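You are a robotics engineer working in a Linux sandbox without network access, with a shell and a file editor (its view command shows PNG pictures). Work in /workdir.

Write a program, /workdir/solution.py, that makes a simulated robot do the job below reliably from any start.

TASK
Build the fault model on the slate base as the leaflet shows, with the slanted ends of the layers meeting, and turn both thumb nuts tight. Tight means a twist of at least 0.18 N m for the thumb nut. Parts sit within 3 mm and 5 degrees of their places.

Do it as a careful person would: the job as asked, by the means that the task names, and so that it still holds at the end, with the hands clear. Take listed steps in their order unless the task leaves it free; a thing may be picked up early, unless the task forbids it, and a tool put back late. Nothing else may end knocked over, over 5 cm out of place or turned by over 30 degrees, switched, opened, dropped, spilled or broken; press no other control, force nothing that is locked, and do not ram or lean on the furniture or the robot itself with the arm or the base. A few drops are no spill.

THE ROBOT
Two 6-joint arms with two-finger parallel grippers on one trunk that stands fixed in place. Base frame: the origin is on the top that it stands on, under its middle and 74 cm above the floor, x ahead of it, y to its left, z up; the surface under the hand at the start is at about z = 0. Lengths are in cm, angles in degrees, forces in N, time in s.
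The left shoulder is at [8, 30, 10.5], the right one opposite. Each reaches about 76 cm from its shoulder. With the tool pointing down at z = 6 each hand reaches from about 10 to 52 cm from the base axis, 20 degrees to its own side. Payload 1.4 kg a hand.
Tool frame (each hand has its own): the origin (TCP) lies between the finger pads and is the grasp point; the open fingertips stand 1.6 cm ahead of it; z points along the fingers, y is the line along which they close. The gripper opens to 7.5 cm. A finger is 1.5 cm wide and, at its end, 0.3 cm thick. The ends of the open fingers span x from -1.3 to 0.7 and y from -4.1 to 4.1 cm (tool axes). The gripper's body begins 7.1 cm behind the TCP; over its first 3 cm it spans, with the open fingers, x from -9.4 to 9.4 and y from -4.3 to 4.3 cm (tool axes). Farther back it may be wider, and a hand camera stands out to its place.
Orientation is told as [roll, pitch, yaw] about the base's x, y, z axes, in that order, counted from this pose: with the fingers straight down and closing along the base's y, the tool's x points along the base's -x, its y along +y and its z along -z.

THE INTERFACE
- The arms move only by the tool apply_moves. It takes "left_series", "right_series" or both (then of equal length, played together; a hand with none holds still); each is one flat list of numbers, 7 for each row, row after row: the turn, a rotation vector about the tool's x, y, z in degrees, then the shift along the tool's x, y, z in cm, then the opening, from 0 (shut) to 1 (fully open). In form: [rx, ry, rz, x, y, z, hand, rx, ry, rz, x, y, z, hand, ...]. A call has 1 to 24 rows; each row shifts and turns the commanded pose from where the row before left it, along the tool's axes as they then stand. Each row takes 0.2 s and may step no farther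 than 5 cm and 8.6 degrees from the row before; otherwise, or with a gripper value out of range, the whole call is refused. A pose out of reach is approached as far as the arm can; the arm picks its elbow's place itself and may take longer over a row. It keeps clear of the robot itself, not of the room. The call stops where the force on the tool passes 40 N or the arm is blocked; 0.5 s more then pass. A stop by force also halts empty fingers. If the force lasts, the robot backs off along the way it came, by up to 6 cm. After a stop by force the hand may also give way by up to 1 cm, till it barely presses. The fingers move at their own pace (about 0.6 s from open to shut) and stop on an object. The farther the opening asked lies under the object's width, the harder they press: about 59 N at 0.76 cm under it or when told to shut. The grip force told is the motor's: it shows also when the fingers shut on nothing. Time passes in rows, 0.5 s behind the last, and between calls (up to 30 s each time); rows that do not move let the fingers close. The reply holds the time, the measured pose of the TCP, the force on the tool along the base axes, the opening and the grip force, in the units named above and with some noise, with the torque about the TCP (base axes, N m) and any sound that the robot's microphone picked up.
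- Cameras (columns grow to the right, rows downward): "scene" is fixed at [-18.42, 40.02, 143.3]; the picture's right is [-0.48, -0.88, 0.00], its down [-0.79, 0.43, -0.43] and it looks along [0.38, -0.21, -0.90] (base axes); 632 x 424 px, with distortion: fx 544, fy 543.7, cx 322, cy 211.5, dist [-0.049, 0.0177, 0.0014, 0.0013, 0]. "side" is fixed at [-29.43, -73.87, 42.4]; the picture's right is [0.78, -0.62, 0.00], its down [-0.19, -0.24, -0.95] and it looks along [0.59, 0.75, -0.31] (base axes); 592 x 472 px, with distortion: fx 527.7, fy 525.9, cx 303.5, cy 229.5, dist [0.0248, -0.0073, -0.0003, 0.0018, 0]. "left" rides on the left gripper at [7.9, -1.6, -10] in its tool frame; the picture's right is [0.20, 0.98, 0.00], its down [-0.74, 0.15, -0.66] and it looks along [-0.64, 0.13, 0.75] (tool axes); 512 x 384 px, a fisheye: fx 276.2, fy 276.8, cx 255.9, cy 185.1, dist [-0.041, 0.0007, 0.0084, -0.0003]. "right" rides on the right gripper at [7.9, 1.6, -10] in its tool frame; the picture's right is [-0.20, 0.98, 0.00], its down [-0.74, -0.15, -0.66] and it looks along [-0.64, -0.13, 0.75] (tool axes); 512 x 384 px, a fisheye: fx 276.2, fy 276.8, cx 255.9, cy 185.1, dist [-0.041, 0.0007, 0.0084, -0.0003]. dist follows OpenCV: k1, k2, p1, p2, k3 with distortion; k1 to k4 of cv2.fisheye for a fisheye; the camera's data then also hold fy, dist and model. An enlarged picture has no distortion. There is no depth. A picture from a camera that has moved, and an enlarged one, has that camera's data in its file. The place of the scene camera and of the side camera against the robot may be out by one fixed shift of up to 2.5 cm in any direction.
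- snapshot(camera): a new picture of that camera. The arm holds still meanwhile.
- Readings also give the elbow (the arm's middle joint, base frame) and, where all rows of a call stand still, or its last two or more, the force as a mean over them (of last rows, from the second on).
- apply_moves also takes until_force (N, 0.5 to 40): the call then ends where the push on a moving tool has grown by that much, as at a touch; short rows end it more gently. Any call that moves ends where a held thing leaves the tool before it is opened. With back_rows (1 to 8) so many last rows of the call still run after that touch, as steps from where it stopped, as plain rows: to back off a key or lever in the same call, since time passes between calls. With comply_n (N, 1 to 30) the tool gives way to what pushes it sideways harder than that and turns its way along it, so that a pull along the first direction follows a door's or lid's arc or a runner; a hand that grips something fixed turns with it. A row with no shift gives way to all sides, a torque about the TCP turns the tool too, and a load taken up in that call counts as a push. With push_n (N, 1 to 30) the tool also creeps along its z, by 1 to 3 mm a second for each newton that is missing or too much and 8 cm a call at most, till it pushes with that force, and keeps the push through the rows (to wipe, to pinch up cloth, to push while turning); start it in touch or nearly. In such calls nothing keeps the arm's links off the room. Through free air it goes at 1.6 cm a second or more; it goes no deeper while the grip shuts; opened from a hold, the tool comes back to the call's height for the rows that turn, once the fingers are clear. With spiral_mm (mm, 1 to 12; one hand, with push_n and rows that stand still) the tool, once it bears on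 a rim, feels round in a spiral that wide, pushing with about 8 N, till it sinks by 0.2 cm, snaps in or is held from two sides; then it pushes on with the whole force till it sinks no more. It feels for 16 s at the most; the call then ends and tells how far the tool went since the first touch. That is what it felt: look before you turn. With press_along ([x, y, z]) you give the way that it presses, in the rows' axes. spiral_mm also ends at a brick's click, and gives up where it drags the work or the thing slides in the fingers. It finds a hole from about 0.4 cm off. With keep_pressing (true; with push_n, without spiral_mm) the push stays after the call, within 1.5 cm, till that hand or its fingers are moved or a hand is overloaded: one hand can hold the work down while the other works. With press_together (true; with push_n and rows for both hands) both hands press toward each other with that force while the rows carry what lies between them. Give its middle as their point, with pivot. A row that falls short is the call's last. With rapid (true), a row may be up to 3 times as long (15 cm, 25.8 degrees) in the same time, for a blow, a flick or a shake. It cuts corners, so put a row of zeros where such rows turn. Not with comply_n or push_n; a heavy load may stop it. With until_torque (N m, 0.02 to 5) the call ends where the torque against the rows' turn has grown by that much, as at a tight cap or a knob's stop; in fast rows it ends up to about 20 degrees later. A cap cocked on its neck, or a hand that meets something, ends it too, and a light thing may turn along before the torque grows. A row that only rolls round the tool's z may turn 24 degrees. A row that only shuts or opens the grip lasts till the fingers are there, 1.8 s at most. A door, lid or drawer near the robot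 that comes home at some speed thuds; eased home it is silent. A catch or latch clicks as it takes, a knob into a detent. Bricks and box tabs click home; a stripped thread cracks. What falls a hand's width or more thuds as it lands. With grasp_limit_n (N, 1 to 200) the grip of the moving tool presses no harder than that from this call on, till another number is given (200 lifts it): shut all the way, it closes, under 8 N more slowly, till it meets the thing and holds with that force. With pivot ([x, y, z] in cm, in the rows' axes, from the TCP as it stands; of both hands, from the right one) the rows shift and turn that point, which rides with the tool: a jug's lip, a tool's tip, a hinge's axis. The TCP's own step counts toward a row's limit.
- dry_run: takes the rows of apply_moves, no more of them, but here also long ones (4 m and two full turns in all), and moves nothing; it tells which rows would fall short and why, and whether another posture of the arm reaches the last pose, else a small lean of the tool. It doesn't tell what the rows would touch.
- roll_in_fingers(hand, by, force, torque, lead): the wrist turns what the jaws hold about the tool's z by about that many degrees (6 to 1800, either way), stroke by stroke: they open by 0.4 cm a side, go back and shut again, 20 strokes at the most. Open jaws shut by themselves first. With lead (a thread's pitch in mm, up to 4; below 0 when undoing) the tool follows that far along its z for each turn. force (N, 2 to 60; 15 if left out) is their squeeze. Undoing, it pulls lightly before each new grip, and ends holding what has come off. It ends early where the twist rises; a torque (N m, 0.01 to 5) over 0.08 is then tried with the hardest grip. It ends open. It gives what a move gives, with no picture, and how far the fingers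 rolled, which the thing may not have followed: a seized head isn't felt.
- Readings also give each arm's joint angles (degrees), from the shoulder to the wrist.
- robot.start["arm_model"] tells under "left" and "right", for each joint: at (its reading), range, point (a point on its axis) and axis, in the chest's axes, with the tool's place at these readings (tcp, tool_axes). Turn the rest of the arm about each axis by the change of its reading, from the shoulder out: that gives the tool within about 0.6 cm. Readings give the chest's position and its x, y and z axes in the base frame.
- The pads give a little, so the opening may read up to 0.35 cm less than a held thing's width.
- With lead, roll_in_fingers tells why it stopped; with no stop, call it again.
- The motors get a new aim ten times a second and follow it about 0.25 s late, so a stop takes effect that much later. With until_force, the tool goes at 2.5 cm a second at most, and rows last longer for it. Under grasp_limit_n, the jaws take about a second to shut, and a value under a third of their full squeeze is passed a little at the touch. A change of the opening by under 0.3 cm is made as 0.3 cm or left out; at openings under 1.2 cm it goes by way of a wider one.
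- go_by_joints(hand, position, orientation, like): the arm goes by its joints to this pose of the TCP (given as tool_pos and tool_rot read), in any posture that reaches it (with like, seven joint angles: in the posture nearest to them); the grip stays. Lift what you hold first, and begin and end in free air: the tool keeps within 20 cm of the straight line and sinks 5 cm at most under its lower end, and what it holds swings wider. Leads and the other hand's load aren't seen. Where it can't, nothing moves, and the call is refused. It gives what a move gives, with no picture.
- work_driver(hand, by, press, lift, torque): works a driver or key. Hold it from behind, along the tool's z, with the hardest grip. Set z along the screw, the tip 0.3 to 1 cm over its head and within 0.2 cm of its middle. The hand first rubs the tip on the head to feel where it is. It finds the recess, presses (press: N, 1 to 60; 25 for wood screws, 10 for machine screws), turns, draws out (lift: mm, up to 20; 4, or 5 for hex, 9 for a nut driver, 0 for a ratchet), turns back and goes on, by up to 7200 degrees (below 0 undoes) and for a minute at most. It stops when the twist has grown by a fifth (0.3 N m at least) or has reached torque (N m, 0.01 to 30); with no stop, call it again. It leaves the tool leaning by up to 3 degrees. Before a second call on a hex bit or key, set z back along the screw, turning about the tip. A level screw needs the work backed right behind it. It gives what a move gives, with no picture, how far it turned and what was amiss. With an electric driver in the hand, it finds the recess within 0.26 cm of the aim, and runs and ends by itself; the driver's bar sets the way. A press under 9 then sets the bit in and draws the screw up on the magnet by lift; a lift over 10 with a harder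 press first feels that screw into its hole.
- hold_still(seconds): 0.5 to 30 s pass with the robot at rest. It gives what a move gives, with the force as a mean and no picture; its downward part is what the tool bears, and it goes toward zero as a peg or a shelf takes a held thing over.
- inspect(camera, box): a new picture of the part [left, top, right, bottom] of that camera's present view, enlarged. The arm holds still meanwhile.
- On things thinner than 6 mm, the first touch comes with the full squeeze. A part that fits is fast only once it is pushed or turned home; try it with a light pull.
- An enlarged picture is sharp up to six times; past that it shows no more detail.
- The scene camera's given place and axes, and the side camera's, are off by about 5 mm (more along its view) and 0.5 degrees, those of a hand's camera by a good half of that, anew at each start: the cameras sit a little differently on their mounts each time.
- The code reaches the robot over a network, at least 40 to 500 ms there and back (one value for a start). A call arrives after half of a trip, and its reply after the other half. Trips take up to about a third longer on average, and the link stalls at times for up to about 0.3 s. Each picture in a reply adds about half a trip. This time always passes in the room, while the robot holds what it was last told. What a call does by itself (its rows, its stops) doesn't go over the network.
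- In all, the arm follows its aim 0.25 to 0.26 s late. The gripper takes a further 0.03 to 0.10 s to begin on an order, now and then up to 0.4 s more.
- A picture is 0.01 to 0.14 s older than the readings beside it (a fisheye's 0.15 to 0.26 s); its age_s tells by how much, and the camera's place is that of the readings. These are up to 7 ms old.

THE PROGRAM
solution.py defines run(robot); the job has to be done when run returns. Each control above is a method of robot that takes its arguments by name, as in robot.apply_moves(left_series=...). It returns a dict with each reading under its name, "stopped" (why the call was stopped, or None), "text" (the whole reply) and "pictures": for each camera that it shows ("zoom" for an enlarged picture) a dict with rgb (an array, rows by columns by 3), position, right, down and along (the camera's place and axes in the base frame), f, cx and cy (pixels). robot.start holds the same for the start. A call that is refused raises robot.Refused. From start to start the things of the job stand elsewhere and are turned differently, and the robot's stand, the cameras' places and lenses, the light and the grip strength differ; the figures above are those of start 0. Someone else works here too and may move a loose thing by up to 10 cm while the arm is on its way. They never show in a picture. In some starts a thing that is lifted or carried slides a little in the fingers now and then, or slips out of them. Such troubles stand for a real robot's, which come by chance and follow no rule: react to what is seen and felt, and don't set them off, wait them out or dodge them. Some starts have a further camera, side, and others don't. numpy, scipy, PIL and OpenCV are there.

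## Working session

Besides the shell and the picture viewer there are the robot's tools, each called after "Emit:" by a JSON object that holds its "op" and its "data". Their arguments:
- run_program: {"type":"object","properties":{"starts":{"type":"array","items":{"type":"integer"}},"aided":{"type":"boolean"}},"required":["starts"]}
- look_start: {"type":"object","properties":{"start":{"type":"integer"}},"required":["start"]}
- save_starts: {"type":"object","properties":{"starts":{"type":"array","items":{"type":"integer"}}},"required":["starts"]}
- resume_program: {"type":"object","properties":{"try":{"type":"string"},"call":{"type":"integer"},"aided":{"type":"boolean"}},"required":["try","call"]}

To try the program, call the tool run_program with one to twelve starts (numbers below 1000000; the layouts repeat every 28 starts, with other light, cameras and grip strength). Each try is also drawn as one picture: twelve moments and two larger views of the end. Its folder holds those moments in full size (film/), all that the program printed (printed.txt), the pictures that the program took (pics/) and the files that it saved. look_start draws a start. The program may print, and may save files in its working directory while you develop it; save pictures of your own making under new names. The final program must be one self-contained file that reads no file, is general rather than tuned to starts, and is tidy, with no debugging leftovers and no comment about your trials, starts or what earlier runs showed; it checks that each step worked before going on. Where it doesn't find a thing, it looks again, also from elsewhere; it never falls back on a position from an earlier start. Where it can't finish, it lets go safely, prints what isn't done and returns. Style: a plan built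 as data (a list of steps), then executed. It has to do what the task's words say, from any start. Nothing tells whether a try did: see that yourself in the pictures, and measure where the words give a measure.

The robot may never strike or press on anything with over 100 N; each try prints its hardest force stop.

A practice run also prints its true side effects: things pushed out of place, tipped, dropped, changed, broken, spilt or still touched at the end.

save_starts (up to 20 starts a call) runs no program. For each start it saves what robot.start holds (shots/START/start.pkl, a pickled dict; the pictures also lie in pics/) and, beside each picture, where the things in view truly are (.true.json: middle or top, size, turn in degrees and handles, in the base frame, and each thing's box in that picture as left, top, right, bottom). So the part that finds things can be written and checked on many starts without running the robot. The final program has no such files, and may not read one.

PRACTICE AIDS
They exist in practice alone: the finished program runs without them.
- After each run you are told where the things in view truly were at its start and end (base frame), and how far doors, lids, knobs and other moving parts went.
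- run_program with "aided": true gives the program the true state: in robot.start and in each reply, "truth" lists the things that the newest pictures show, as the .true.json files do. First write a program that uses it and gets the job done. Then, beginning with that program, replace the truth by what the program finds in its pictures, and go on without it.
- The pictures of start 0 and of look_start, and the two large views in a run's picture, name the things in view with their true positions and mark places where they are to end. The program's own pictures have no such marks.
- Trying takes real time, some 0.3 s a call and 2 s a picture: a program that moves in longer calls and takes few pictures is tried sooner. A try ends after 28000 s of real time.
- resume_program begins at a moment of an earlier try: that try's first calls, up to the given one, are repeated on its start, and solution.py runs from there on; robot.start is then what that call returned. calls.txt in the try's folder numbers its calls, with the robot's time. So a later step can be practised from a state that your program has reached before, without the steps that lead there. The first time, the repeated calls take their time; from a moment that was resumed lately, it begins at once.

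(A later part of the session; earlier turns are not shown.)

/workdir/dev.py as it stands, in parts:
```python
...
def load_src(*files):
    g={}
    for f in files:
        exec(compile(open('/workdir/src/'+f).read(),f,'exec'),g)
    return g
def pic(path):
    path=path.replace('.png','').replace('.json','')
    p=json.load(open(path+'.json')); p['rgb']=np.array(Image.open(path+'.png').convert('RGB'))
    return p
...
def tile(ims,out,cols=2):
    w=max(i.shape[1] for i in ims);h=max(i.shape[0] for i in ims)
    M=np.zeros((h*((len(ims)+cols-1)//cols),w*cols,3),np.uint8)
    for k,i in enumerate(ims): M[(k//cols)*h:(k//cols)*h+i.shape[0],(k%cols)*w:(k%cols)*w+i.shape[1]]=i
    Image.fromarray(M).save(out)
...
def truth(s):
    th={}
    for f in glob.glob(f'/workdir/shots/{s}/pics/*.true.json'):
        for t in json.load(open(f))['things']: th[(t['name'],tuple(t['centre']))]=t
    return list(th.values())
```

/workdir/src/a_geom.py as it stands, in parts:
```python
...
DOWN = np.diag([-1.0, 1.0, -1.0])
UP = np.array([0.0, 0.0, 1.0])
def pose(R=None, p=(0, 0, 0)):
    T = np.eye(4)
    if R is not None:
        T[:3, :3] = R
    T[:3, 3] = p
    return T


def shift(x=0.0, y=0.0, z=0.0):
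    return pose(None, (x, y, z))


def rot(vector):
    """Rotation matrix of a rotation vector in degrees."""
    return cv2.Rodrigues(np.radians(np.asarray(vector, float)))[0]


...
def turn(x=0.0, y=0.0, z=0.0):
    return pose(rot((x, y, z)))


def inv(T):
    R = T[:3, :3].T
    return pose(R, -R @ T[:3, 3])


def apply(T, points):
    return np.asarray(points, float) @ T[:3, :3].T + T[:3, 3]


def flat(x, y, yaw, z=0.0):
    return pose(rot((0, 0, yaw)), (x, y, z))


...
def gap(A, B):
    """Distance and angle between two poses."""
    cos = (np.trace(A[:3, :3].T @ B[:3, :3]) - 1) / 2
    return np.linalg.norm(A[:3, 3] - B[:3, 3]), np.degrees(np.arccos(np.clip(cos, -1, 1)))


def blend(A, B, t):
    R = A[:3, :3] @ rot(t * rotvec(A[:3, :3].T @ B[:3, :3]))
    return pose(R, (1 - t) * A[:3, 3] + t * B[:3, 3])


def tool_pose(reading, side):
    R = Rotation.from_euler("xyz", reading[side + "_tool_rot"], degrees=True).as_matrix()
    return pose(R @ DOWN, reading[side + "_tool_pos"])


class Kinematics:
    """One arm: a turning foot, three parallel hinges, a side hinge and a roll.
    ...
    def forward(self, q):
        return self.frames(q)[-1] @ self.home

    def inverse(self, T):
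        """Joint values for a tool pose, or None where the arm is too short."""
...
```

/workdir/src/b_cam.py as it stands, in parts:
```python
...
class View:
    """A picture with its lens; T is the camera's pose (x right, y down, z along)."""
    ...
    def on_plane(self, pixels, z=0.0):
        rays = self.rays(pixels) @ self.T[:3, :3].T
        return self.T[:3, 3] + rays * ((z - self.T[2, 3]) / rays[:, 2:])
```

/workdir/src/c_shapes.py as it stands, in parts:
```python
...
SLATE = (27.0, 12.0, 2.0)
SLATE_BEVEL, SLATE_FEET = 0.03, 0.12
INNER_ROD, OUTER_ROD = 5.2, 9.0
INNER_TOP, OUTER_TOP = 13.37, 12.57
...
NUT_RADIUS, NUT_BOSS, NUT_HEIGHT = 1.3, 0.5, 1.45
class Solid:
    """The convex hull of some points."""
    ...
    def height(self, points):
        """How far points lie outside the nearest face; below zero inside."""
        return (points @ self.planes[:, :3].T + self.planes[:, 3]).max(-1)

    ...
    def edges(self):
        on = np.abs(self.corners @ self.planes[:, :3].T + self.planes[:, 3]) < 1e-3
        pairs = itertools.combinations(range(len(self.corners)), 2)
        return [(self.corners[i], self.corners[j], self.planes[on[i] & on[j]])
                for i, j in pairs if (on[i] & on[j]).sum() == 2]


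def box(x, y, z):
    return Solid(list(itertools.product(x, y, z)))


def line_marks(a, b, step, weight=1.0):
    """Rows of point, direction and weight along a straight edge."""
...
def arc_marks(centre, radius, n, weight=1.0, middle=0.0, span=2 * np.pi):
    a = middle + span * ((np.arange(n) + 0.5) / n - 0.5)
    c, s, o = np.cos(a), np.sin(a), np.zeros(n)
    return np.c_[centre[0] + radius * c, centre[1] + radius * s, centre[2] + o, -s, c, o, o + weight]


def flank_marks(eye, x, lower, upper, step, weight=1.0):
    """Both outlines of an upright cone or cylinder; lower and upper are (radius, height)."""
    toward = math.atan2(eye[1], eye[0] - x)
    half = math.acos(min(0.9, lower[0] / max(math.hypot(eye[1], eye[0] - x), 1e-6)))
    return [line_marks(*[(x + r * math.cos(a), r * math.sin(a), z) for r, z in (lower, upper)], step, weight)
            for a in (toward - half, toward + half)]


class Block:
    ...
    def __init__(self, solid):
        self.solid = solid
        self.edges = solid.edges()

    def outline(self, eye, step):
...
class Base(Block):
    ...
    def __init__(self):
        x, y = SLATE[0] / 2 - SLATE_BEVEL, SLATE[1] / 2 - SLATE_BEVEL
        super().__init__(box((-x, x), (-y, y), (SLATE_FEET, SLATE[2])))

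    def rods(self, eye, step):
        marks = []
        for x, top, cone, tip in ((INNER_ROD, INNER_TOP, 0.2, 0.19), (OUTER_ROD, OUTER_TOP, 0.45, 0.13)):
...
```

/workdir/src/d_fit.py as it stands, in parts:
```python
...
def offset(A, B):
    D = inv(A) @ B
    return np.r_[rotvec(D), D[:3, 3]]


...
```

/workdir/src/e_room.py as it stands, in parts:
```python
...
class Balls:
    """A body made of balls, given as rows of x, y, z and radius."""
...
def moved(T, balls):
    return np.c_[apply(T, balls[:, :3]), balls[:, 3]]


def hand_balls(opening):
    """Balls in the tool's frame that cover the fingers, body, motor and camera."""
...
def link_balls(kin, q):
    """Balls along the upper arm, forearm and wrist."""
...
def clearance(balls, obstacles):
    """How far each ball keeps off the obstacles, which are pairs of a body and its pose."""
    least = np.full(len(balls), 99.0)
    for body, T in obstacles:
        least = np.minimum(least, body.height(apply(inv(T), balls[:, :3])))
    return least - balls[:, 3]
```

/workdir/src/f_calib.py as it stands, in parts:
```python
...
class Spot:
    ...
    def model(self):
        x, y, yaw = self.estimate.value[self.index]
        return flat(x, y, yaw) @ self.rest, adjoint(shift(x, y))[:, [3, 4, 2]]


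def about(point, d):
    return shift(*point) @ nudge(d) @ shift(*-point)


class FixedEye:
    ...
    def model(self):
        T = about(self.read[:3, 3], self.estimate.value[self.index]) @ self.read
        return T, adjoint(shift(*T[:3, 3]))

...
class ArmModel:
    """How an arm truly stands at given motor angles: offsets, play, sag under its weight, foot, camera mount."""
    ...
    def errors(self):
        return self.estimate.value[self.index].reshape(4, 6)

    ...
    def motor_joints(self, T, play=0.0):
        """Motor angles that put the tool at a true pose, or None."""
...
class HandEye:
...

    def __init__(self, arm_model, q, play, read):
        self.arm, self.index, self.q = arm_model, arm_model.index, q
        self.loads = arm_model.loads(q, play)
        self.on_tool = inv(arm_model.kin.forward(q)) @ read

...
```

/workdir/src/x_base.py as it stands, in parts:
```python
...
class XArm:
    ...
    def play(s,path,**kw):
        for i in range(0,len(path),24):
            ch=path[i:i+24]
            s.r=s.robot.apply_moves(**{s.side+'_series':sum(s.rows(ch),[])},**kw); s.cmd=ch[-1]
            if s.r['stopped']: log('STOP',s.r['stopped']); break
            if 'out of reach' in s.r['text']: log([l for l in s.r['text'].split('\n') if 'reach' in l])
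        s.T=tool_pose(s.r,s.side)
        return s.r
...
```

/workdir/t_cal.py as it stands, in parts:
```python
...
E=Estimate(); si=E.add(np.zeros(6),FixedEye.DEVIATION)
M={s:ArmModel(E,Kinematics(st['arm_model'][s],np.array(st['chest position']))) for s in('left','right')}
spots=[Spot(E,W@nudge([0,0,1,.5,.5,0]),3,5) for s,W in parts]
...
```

View /tmp/m.png

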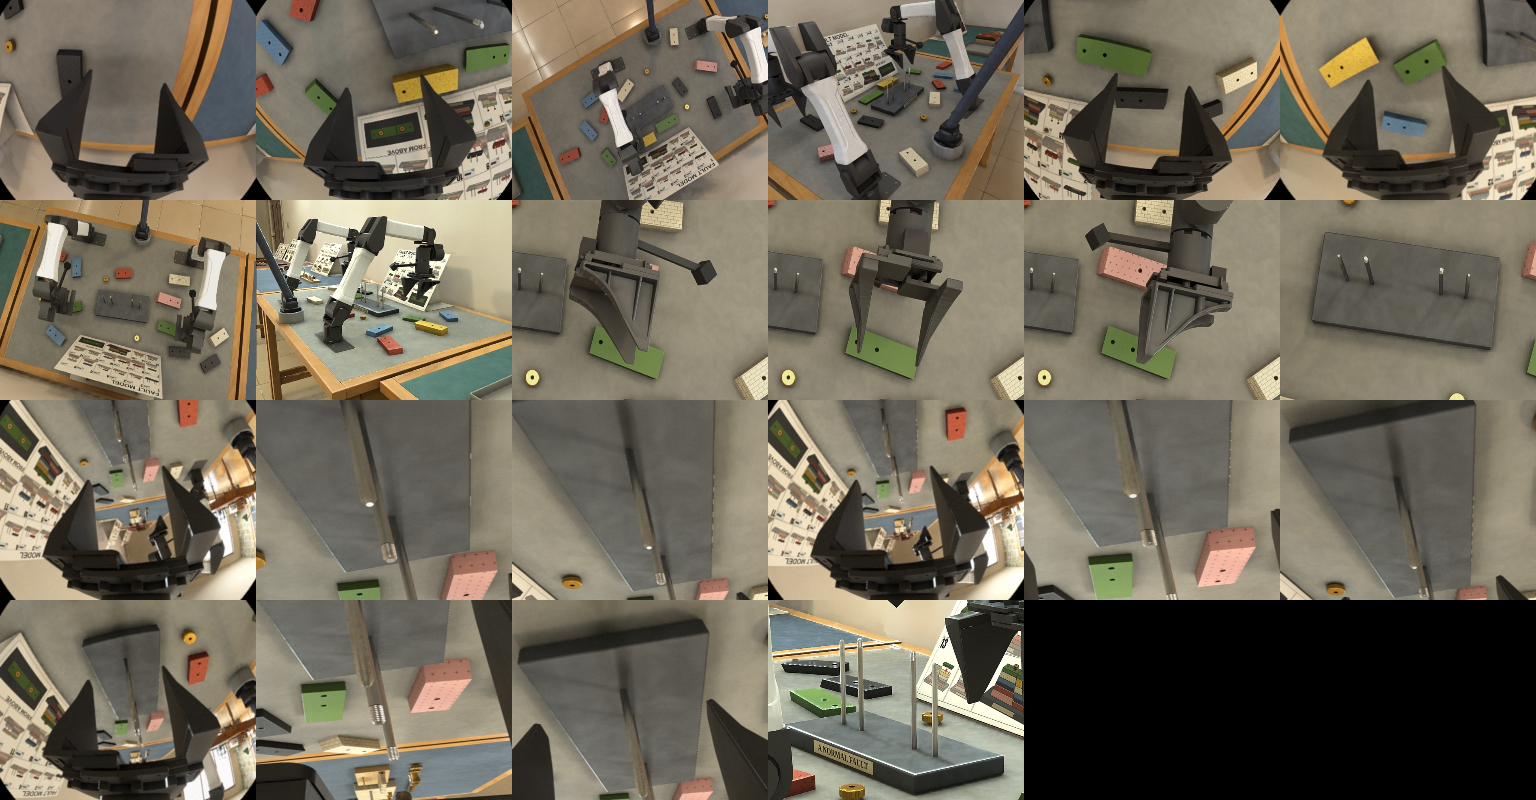

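```bash
cd /workdir && cat > src/g_arm.py <<'P'
# ---------------------------------------------------------------- moving an arm

SPARE = 1.5


class Trouble(Exception):
    """Something did not go as planned."""


def resample(path, step, swivel):
    """Poses along a path, step cm or swivel degrees apart, with a gentle start and end."""
    lengths = np.cumsum([0] + [max(d / step, a / swivel, 1e-6) for d, a in map(gap, path, path[1:])])
    paces = np.ones(max(1, math.ceil(lengths[-1])))
    if len(paces) > 2:
        paces = np.r_[0.5, paces[1:], 0.5]
    places = np.interp(np.cumsum(paces) / paces.sum() * lengths[-1], lengths, np.arange(len(path)))
    return [blend(path[k], path[k + 1], t - k) for t in places for k in [min(int(t), len(path) - 2)]]


class Arm:
    """One arm. Its poses are true poses in the table's frame unless they are called commands."""

    def __init__(self, room, side):
        start = room.robot.start
        self.room, self.side = room, side
        self.kin = Kinematics(start["arm_model"][side], np.array(start["chest position"]))
        self.model = ArmModel(room.estimate, self.kin)
        self.outward = 1.0 if side == "left" else -1.0
        self.command = tool_pose(start, side)
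        self.q, self.play = self.kin.inverse(self.command), 0.0
        self.aperture = FULL_OPENING
        self.trim = np.zeros(3)
        self.load = self.grasp = None

    @property
    def tool(self):
        return self.model.tool(self.q, self.play)

    @property
    def opening(self):
        return self.room.reading[self.side + "_opening"]

    def update(self, swings=()):
        """Take the new reading; the foot's play lies on the side that it last came from."""
        q = self.kin.inverse(tool_pose(self.room.reading, self.side))
        if q is None:
            q = self.kin.joints(self.room.reading[self.side + "_joint angles"])
        far = [swing for swing in (self.q[0], *swings) if abs(swing - q[0]) > 0.8]
        self.play = np.sign(q[0] - far[-1]) if far else np.clip(self.play + (q[0] - self.q[0]) / 0.13, -1, 1)
        self.q = q

    # What the arm can reach

    def joints(self, T):
        q = self.kin.inverse(inv(self.model.stand()) @ T)
        return None if q is None else q - self.model.errors()[0]

    def margin(self, T):
        return self.kin.margin(self.joints(T))

    def eased(self, T, pivot=None, most=30.0):
        """T, leant outward about a pivot as far as the wrist's limit demands; None if that doesn't help."""
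        pivot = T[:3, 3] if pivot is None else pivot
        axis = np.cross(pivot - self.kin.foot, UP)
        lean, P = 0.0, T
        while lean <= most:
            q = self.joints(P)
            lack = 0.0 if q is None else q[3] + SPARE - self.kin.limits[3, 1]
            if lack <= 0.05:
                return P if self.kin.margin(q) > SPARE - 0.1 else None
            lean += max(0.55 * lack, 0.05)
            P = about(pivot, np.r_[axis * lean / np.linalg.norm(axis), 0, 0, 0]) @ T
        return None

    def balls(self):
        links = link_balls(self.kin, self.q + self.model.errors()[0])
        return np.vstack([moved(self.model.stand(), links), moved(self.tool, hand_balls(self.opening))])

    def cargo(self):
        """Balls in the tool's frame for the hand and what it holds."""
        if self.load is None:
            return hand_balls(self.aperture)
        return np.vstack([hand_balls(self.opening), moved(inv(self.grasp), self.load.shape.balls)])

    def leeways(self, poses, cargo, obstacles, table=True):
        """How far the arm keeps off everything at each of some reachable poses."""
        stand, bodies, own = self.model.stand(), [], []
        for T in poses:
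            links, hand = moved(stand, link_balls(self.kin, self.kin.inverse(inv(stand) @ T))), moved(T, cargo)
            bodies.append(np.vstack([links[3:], hand]))
            own.append((Balls(links[:4]).height(hand[:, :3]) - hand[:, 3]).min() + 1.0)
        balls = np.vstack(bodies)
        least = clearance(balls, obstacles)
        if table:
            least = np.minimum(least, balls[:, 2] - balls[:, 3])
        return np.minimum(least.reshape(len(poses), -1).min(1), own)

    # Finding a way

    def polar(self, T):
        """Bearing, radius and height about the arm's foot, then the tool's heading, lean and sway."""
        x, y = T[:2, 3] - self.kin.foot[:2]
        bearing = math.degrees(math.atan2(y, x))
        angles = Rotation.from_matrix(rot((0, 0, -bearing)) @ T[:3, :3] @ DOWN).as_euler("ZYX", degrees=True)
        return np.r_[bearing, math.hypot(x, y), T[2, 3], angles]

    def at_polar(self, bearing, radius, height, heading=0.0, lean=0.0, sway=0.0):
        return (flat(*self.kin.foot[:2], bearing) @ flat(radius, 0, heading, height)
                @ turn(y=lean) @ turn(x=sway) @ pose(DOWN))

    @staticmethod
    def span(a, b):
        d = b - a
        return math.hypot(d[0] * (a[1] + b[1]) / 115, d[1], d[2], 0.45 * (d[0] + d[3]), 0.45 * d[4], 0.45 * d[5])

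    def route(self, goal, margin):
        """A free way to a pose, as a list of legs; of the short ways, one that keeps a load low."""
        start, cargo, obstacles = self.tool, self.cargo(), self.room.obstacles(self)
        if self.margin(goal) < 0:
            raise Trouble("the %s arm can't reach a pose" % self.side)
        ends = np.array([start[:3, 3], goal[:3, 3]])
        tight = self.leeways([start, goal], cargo, obstacles) - 0.15
        a, b = self.polar(start), self.polar(goal)

        def leg(p, q):
            n = math.ceil(self.span(p, q) / 1.5) + 1
            poses = [self.eased(self.at_polar(*(p + (q - p) * k / n))) for k in range(n + 1)]
            poses[0], poses[-1] = start if p is a else poses[0], goal if q is b else poses[-1]
            if any(T is None for T in poses):
                return None
            need = (tight + 0.25 * cdist([T[:3, 3] for T in poses], ends)).min(1)
            return poses if (self.leeways(poses, cargo, obstacles) >= np.minimum(need, margin)).all() else None

        def cost(way):
            heights = [0.05 * (p[2] + q[2]) if self.load else 0.0 for p, q in zip(way, way[1:])]
            return sum(3 + self.span(p, q) * (1 + h) for p, q, h in zip(way, way[1:], heights))

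        def via(t):
            p = a + t * (b - a)
            p[2] = rng.uniform(min(a[2], b[2]), max(a[2], b[2], rng.choice([14, 22, 30])) + 2)
            p[1] = max(16.0, p[1] + rng.choice([0, 1]) * rng.uniform(-22, 6))
            p[3] += rng.choice([0, 0, 1]) * rng.uniform(-1, 1) * min(60, 110 - abs(p[3]))
            return p

        rng = np.random.default_rng(0)
        singles = [via(t) for t in np.linspace(0, 1, 90)]
        ways = [[a, b]] + [[a, p, b] for p in singles]
        ways += [[a, singles[i], singles[j], b] for i, j in np.sort(rng.integers(0, 90, (900, 2))) if i < j]
        known = {}
        for way in sorted(ways, key=cost):
            pairs = list(zip(way, way[1:]))
            for p, q in sorted(pairs, key=lambda pair: pair[0] is not a and pair[1] is not b):
                if (id(p), id(q)) not in known:
                    known[id(p), id(q)] = leg(p, q)
                if known[id(p), id(q)] is None:
                    break
            else:
                return [known[id(p), id(q)] for p, q in pairs]
        raise Trouble("the %s arm has no free way" % self.side)

    # Moving

    def rows(self, poses):
        """Rows for apply_moves, each with the command and the foot's angle that it leads to."""
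        out, last = [], self.command
        for T in poses:
            q = self.model.motor_joints(T)
            if q is None:
                raise Trouble("the %s arm is too short for a move" % self.side)
            q = np.clip(q, self.kin.limits[:, 0] + 0.3, self.kin.limits[:, 1] - 0.3)
            first, aim = last, shift(*self.trim) @ self.kin.forward(q)
            distance, angle = gap(first, aim)
            n = max(1, math.ceil(max(distance / 4.9, angle / 8.5)))
            for k in range(1, n + 1):
                command = blend(first, aim, k / n)
                out.append(([*map(float, offset(last, command)), self.aperture / FULL_OPENING], command, q[0]))
                last = command
        return out

    def send(self, rows, **options):
        """Play rows; returns why they were stopped, or None."""
        for k in range(0, len(rows), 24):
            series, commands, swings = zip(*rows[k:k + 24])
            self.room.reading = reply = self.room.robot.apply_moves(**{self.side + "_series": sum(series, [])}, **options)
            short = "out of reach" in reply["text"]
            stopped = reply["stopped"] or (short and "out of reach") or None
            self.command = tool_pose(reply, self.side) if stopped else commands[-1]
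            for arm in self.room.arms:
                arm.update(swings if arm is self and not stopped else ())
            note_move(self, reply, stopped)  # dev
            if stopped:
                self.trim = np.zeros(3)
                return stopped
        return None

    def follow(self, poses, **options):
        stopped = self.send(self.rows(poses), **options)
        if stopped:
            raise Trouble("the %s arm was stopped: %s" % (self.side, stopped))

    def travel(self, goal, margin=2.0):
        self.trim = np.zeros(3)
        legs = self.route(goal, margin)
        self.follow([T for leg in legs for T in resample(leg, 3.5 if self.load else 4.5, 7.5)])

    def line(self, goal, step=2.0):
        start = self.tool
        n = math.ceil(max(gap(start, goal)[0] / 1.5, 1))
        self.follow(resample([blend(start, goal, k / n) for k in range(n + 1)], step, 3 * step))

    def settle(self, goal, across=0.06, upward=0.15, tries=5):
        """Trim the command till the tool has truly arrived, in spite of the joints' friction."""
        for _ in range(tries):
            miss = goal[:3, 3] - self.tool[:3, 3]
            if np.hypot(*miss[:2]) < across and abs(miss[2]) < upward:
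                break
            if np.linalg.norm(miss) > 1.5:
                raise Trouble("the %s hand is held up" % self.side)
            self.trim = np.clip(self.trim + 0.8 * miss, -0.7, 0.7)
            self.follow([goal])

    def set_jaws(self, aperture, **options):
        self.aperture = aperture
        return self.send([([0.0] * 6 + [aperture / FULL_OPENING], self.command, self.q[0])], **options)
P
cat >> src/c_shapes.py <<'P'


class Nut:
    """A knurled disc on a boss; its frame lies under the boss."""

    name, colour = "thumb nut", "brass"
    has_ends = False
    top = NUT_HEIGHT
    middle = np.array([0, 0, (NUT_BOSS + NUT_HEIGHT) / 2])

    def __init__(self):
        rims = np.vstack([arc_marks((0, 0, z), NUT_RADIUS, 12)[:, :3] for z in (0, NUT_HEIGHT)])
        self.solid = Solid(rims)
        self.solids = [self.solid]
        self.balls = np.c_[rims, np.zeros(len(rims))]

    def marks(self, eye, step):
        toward, n = math.atan2(eye[1], eye[0]), int(np.clip(8 / step, 16, 60))
        marks = [arc_marks((0, 0, NUT_HEIGHT), NUT_RADIUS, n // 2, 1.0, toward + np.pi, np.pi),
                 arc_marks((0, 0, NUT_HEIGHT), NUT_RADIUS, n // 2, 0.6, toward, np.pi),
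                 arc_marks((0, 0, NUT_HEIGHT), 0.3, 10, 0.8)]
        if np.hypot(*eye[:2]) > 2 * NUT_RADIUS:
            marks += flank_marks(eye, 0, (NUT_RADIUS, NUT_BOSS), (NUT_RADIUS, NUT_HEIGHT), step)
            marks.append(arc_marks((0, 0, NUT_BOSS), NUT_RADIUS, n // 2, 0.8, toward, 2.8))
        return np.vstack(marks)
P
python3 - <<'P'
s=open('/workdir/src/c_shapes.py').read()
s=s.replace('''        self.solid = solid
        self.edges = solid.edges()
''','''        self.solid, self.solids = solid, [solid]
        self.edges = solid.edges()
        points = np.vstack([solid.corners] + [line_marks(a, b, 1.5)[:, :3] for a, b, _ in self.edges])
        self.balls = np.c_[points, np.zeros(len(points))]
''')
s=s.replace('''        super().__init__(box((-x, x), (-y, y), (SLATE_FEET, SLATE[2])))
''','''        super().__init__(box((-x, x), (-y, y), (SLATE_FEET, SLATE[2])))
        self.solids += [box((side * x - 0.3, side * x + 0.3), (-0.3, 0.3), (0, top)) for side in (-1, 1)
                        for x, top in ((INNER_ROD, INNER_TOP), (OUTER_ROD, OUTER_TOP))]
''')
open('/workdir/src/c_shapes.py','w').write(s)
P
python3 - <<'P'
import sys; sys.path.insert(0,'/workdir')
from dev import *
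ims=[]
for s in (0,1,4,7,9,12,15,21,27):
    ims.append(np.array(Image.open(f'/workdir/shots/{s}/pics/000_scene.png').convert('RGB')))
tile(ims,'/tmp/m.png',3)
P
```

```text
(no output)
```

View /tmp/m.png

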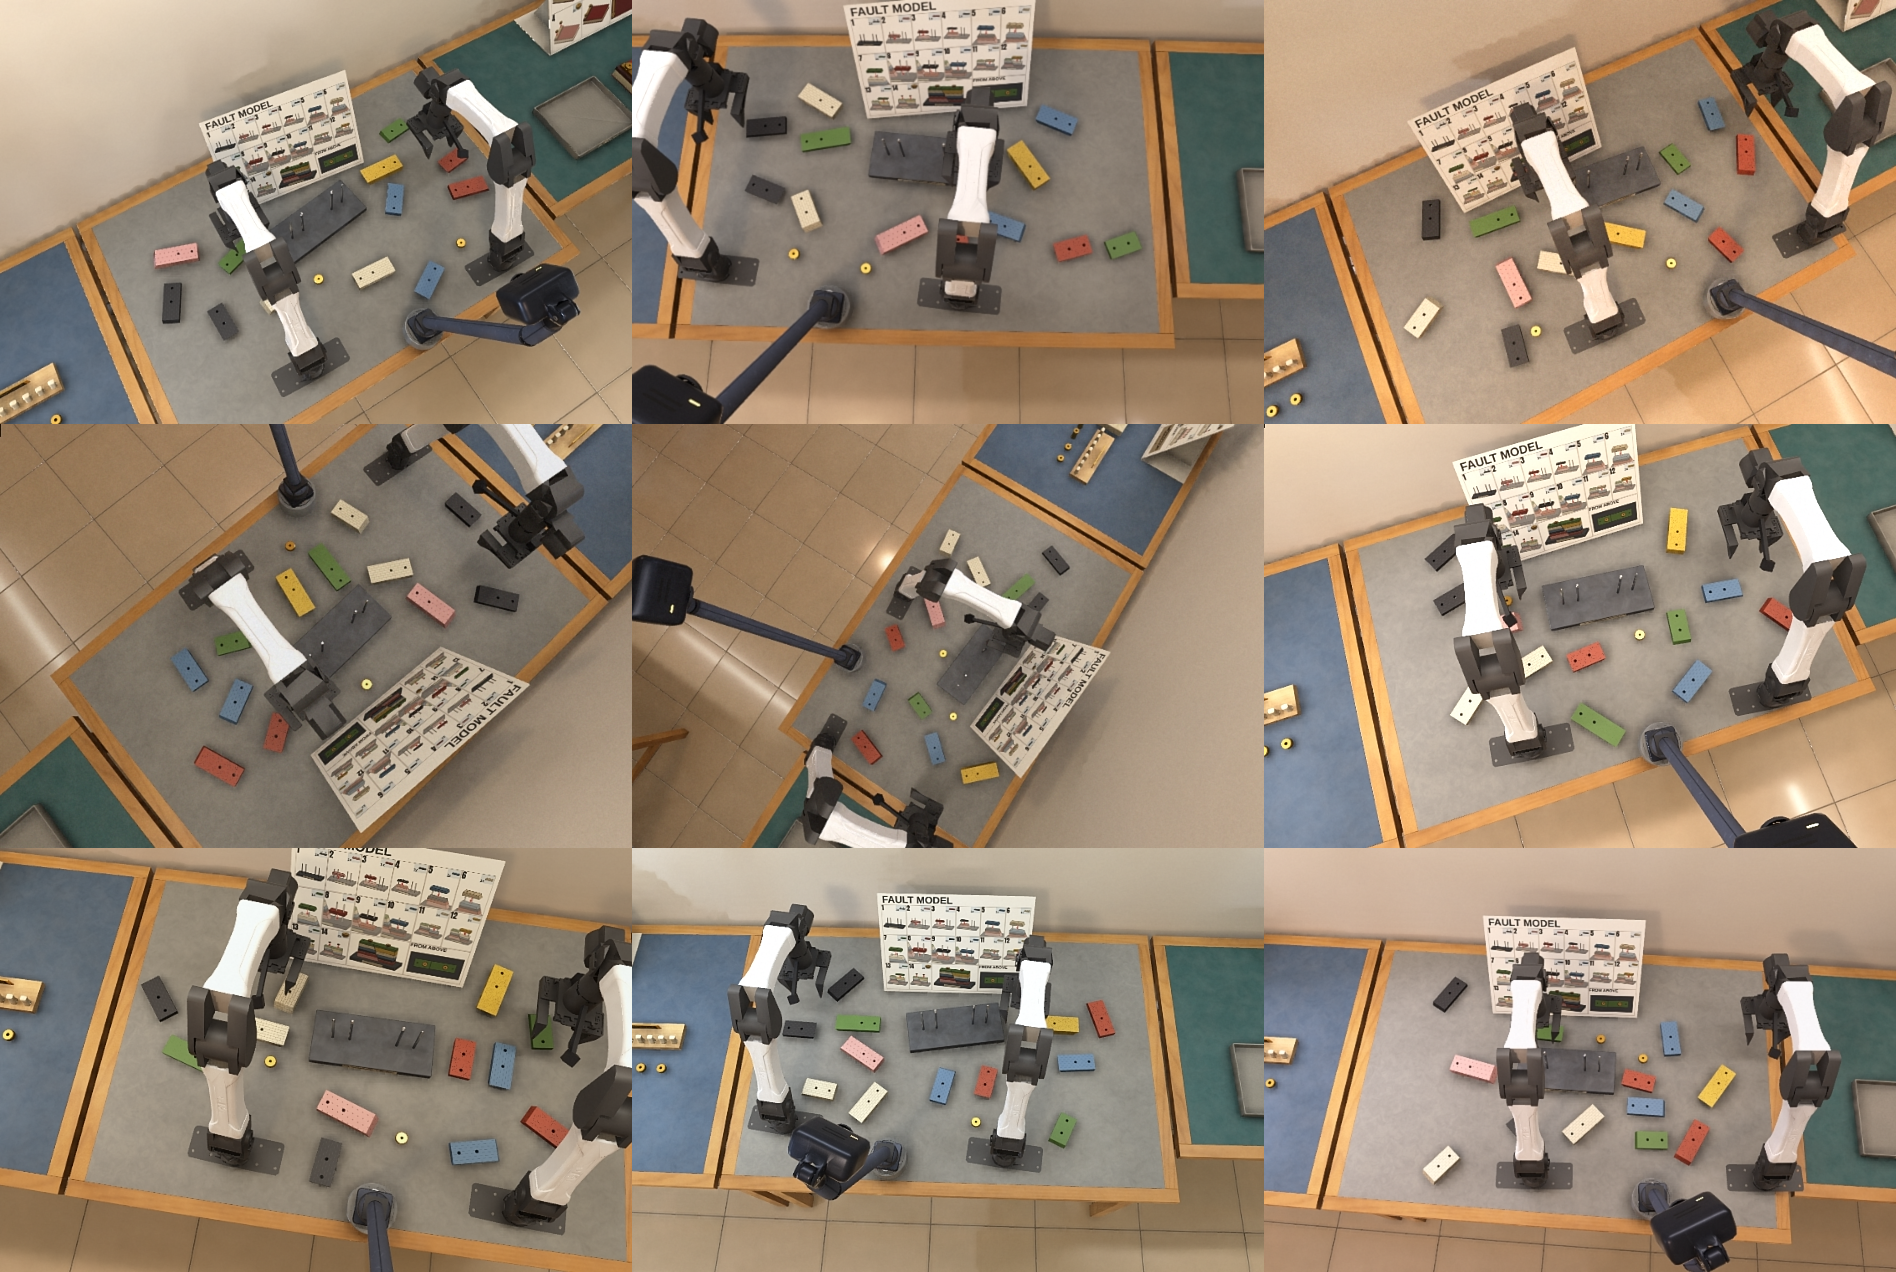

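```bash
cd /workdir && cat > /tmp/lf.py <<'P'
import sys; sys.path.insert(0,'/workdir')
from dev import *
g=load_src('a_geom.py','b_cam.py','c_shapes.py','d_fit.py'); globals().update(g)
for s,pts in ((21,[(878-632,894-848),(1035-632,897-848),(885-632,992-848)]),(9,[(1109-632,652-424),(1019-632,777-424),(971-632,738-424)]),(7,[(529,681-424),(361,832-424),(310,757-424)])):
    v=View(pic(f'/workdir/shots/{s}/pics/000_scene'))
    t=[t for t in truth(s) if t['name']=='leaflet'][0]; print(t)
    L=flat(*t['centre'][:2],t['yaw'])
    print(apply(inv(L),v.on_plane(pts[:2],26.5)),apply(inv(L),v.on_plane(pts[2:],0.1)))
ims=[]
for s in (0,2,19,5,8,11):
    f=f'/workdir/shots/{s}/pics/000_side.png'
    if os.path.exists(f): ims.append(np.array(Image.open(f).convert('RGB')))
tile(ims,'/tmp/m.png',3)
P
python3 /tmp/lf.py
```

```text
{'name': 'leaflet', 'centre': [61.5, -8.6, 13.3], 'size': [42.0, 19.3, 26.5], 'yaw': -83.0, 'tilt': 0, 'foot_top_z': [0.0, 26.5], 'box': [-45, 119, 154, 451]}
[[-20.49   2.65  26.5 ]
 [ 21.05   2.99  26.5 ]] [[-20.47 -12.47   0.1 ]]
{'name': 'leaflet', 'centre': [61.4, 16.8, 13.3], 'size': [42.0, 19.3, 26.5], 'yaw': -101.0, 'tilt': 0, 'foot_top_z': [0.0, 26.5], 'box': [-43, 80, 295, 459]}
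[[-19.9    4.5   26.5 ]
 [ 22.15   4.87  26.5 ]] [[25.26 -7.07  0.1 ]]
{'name': 'leaflet', 'centre': [64.8, -14.5, 13.3], 'size': [42.0, 19.3, 26.5], 'yaw': -87.0, 'tilt': 0, 'foot_top_z': [0.0, 26.5], 'box': [-46, 140, 130, 438]}
[[-20.5    4.23  26.5 ]
 [ 21.85   5.16  26.5 ]] [[22.61 -9.78  0.1 ]]
```

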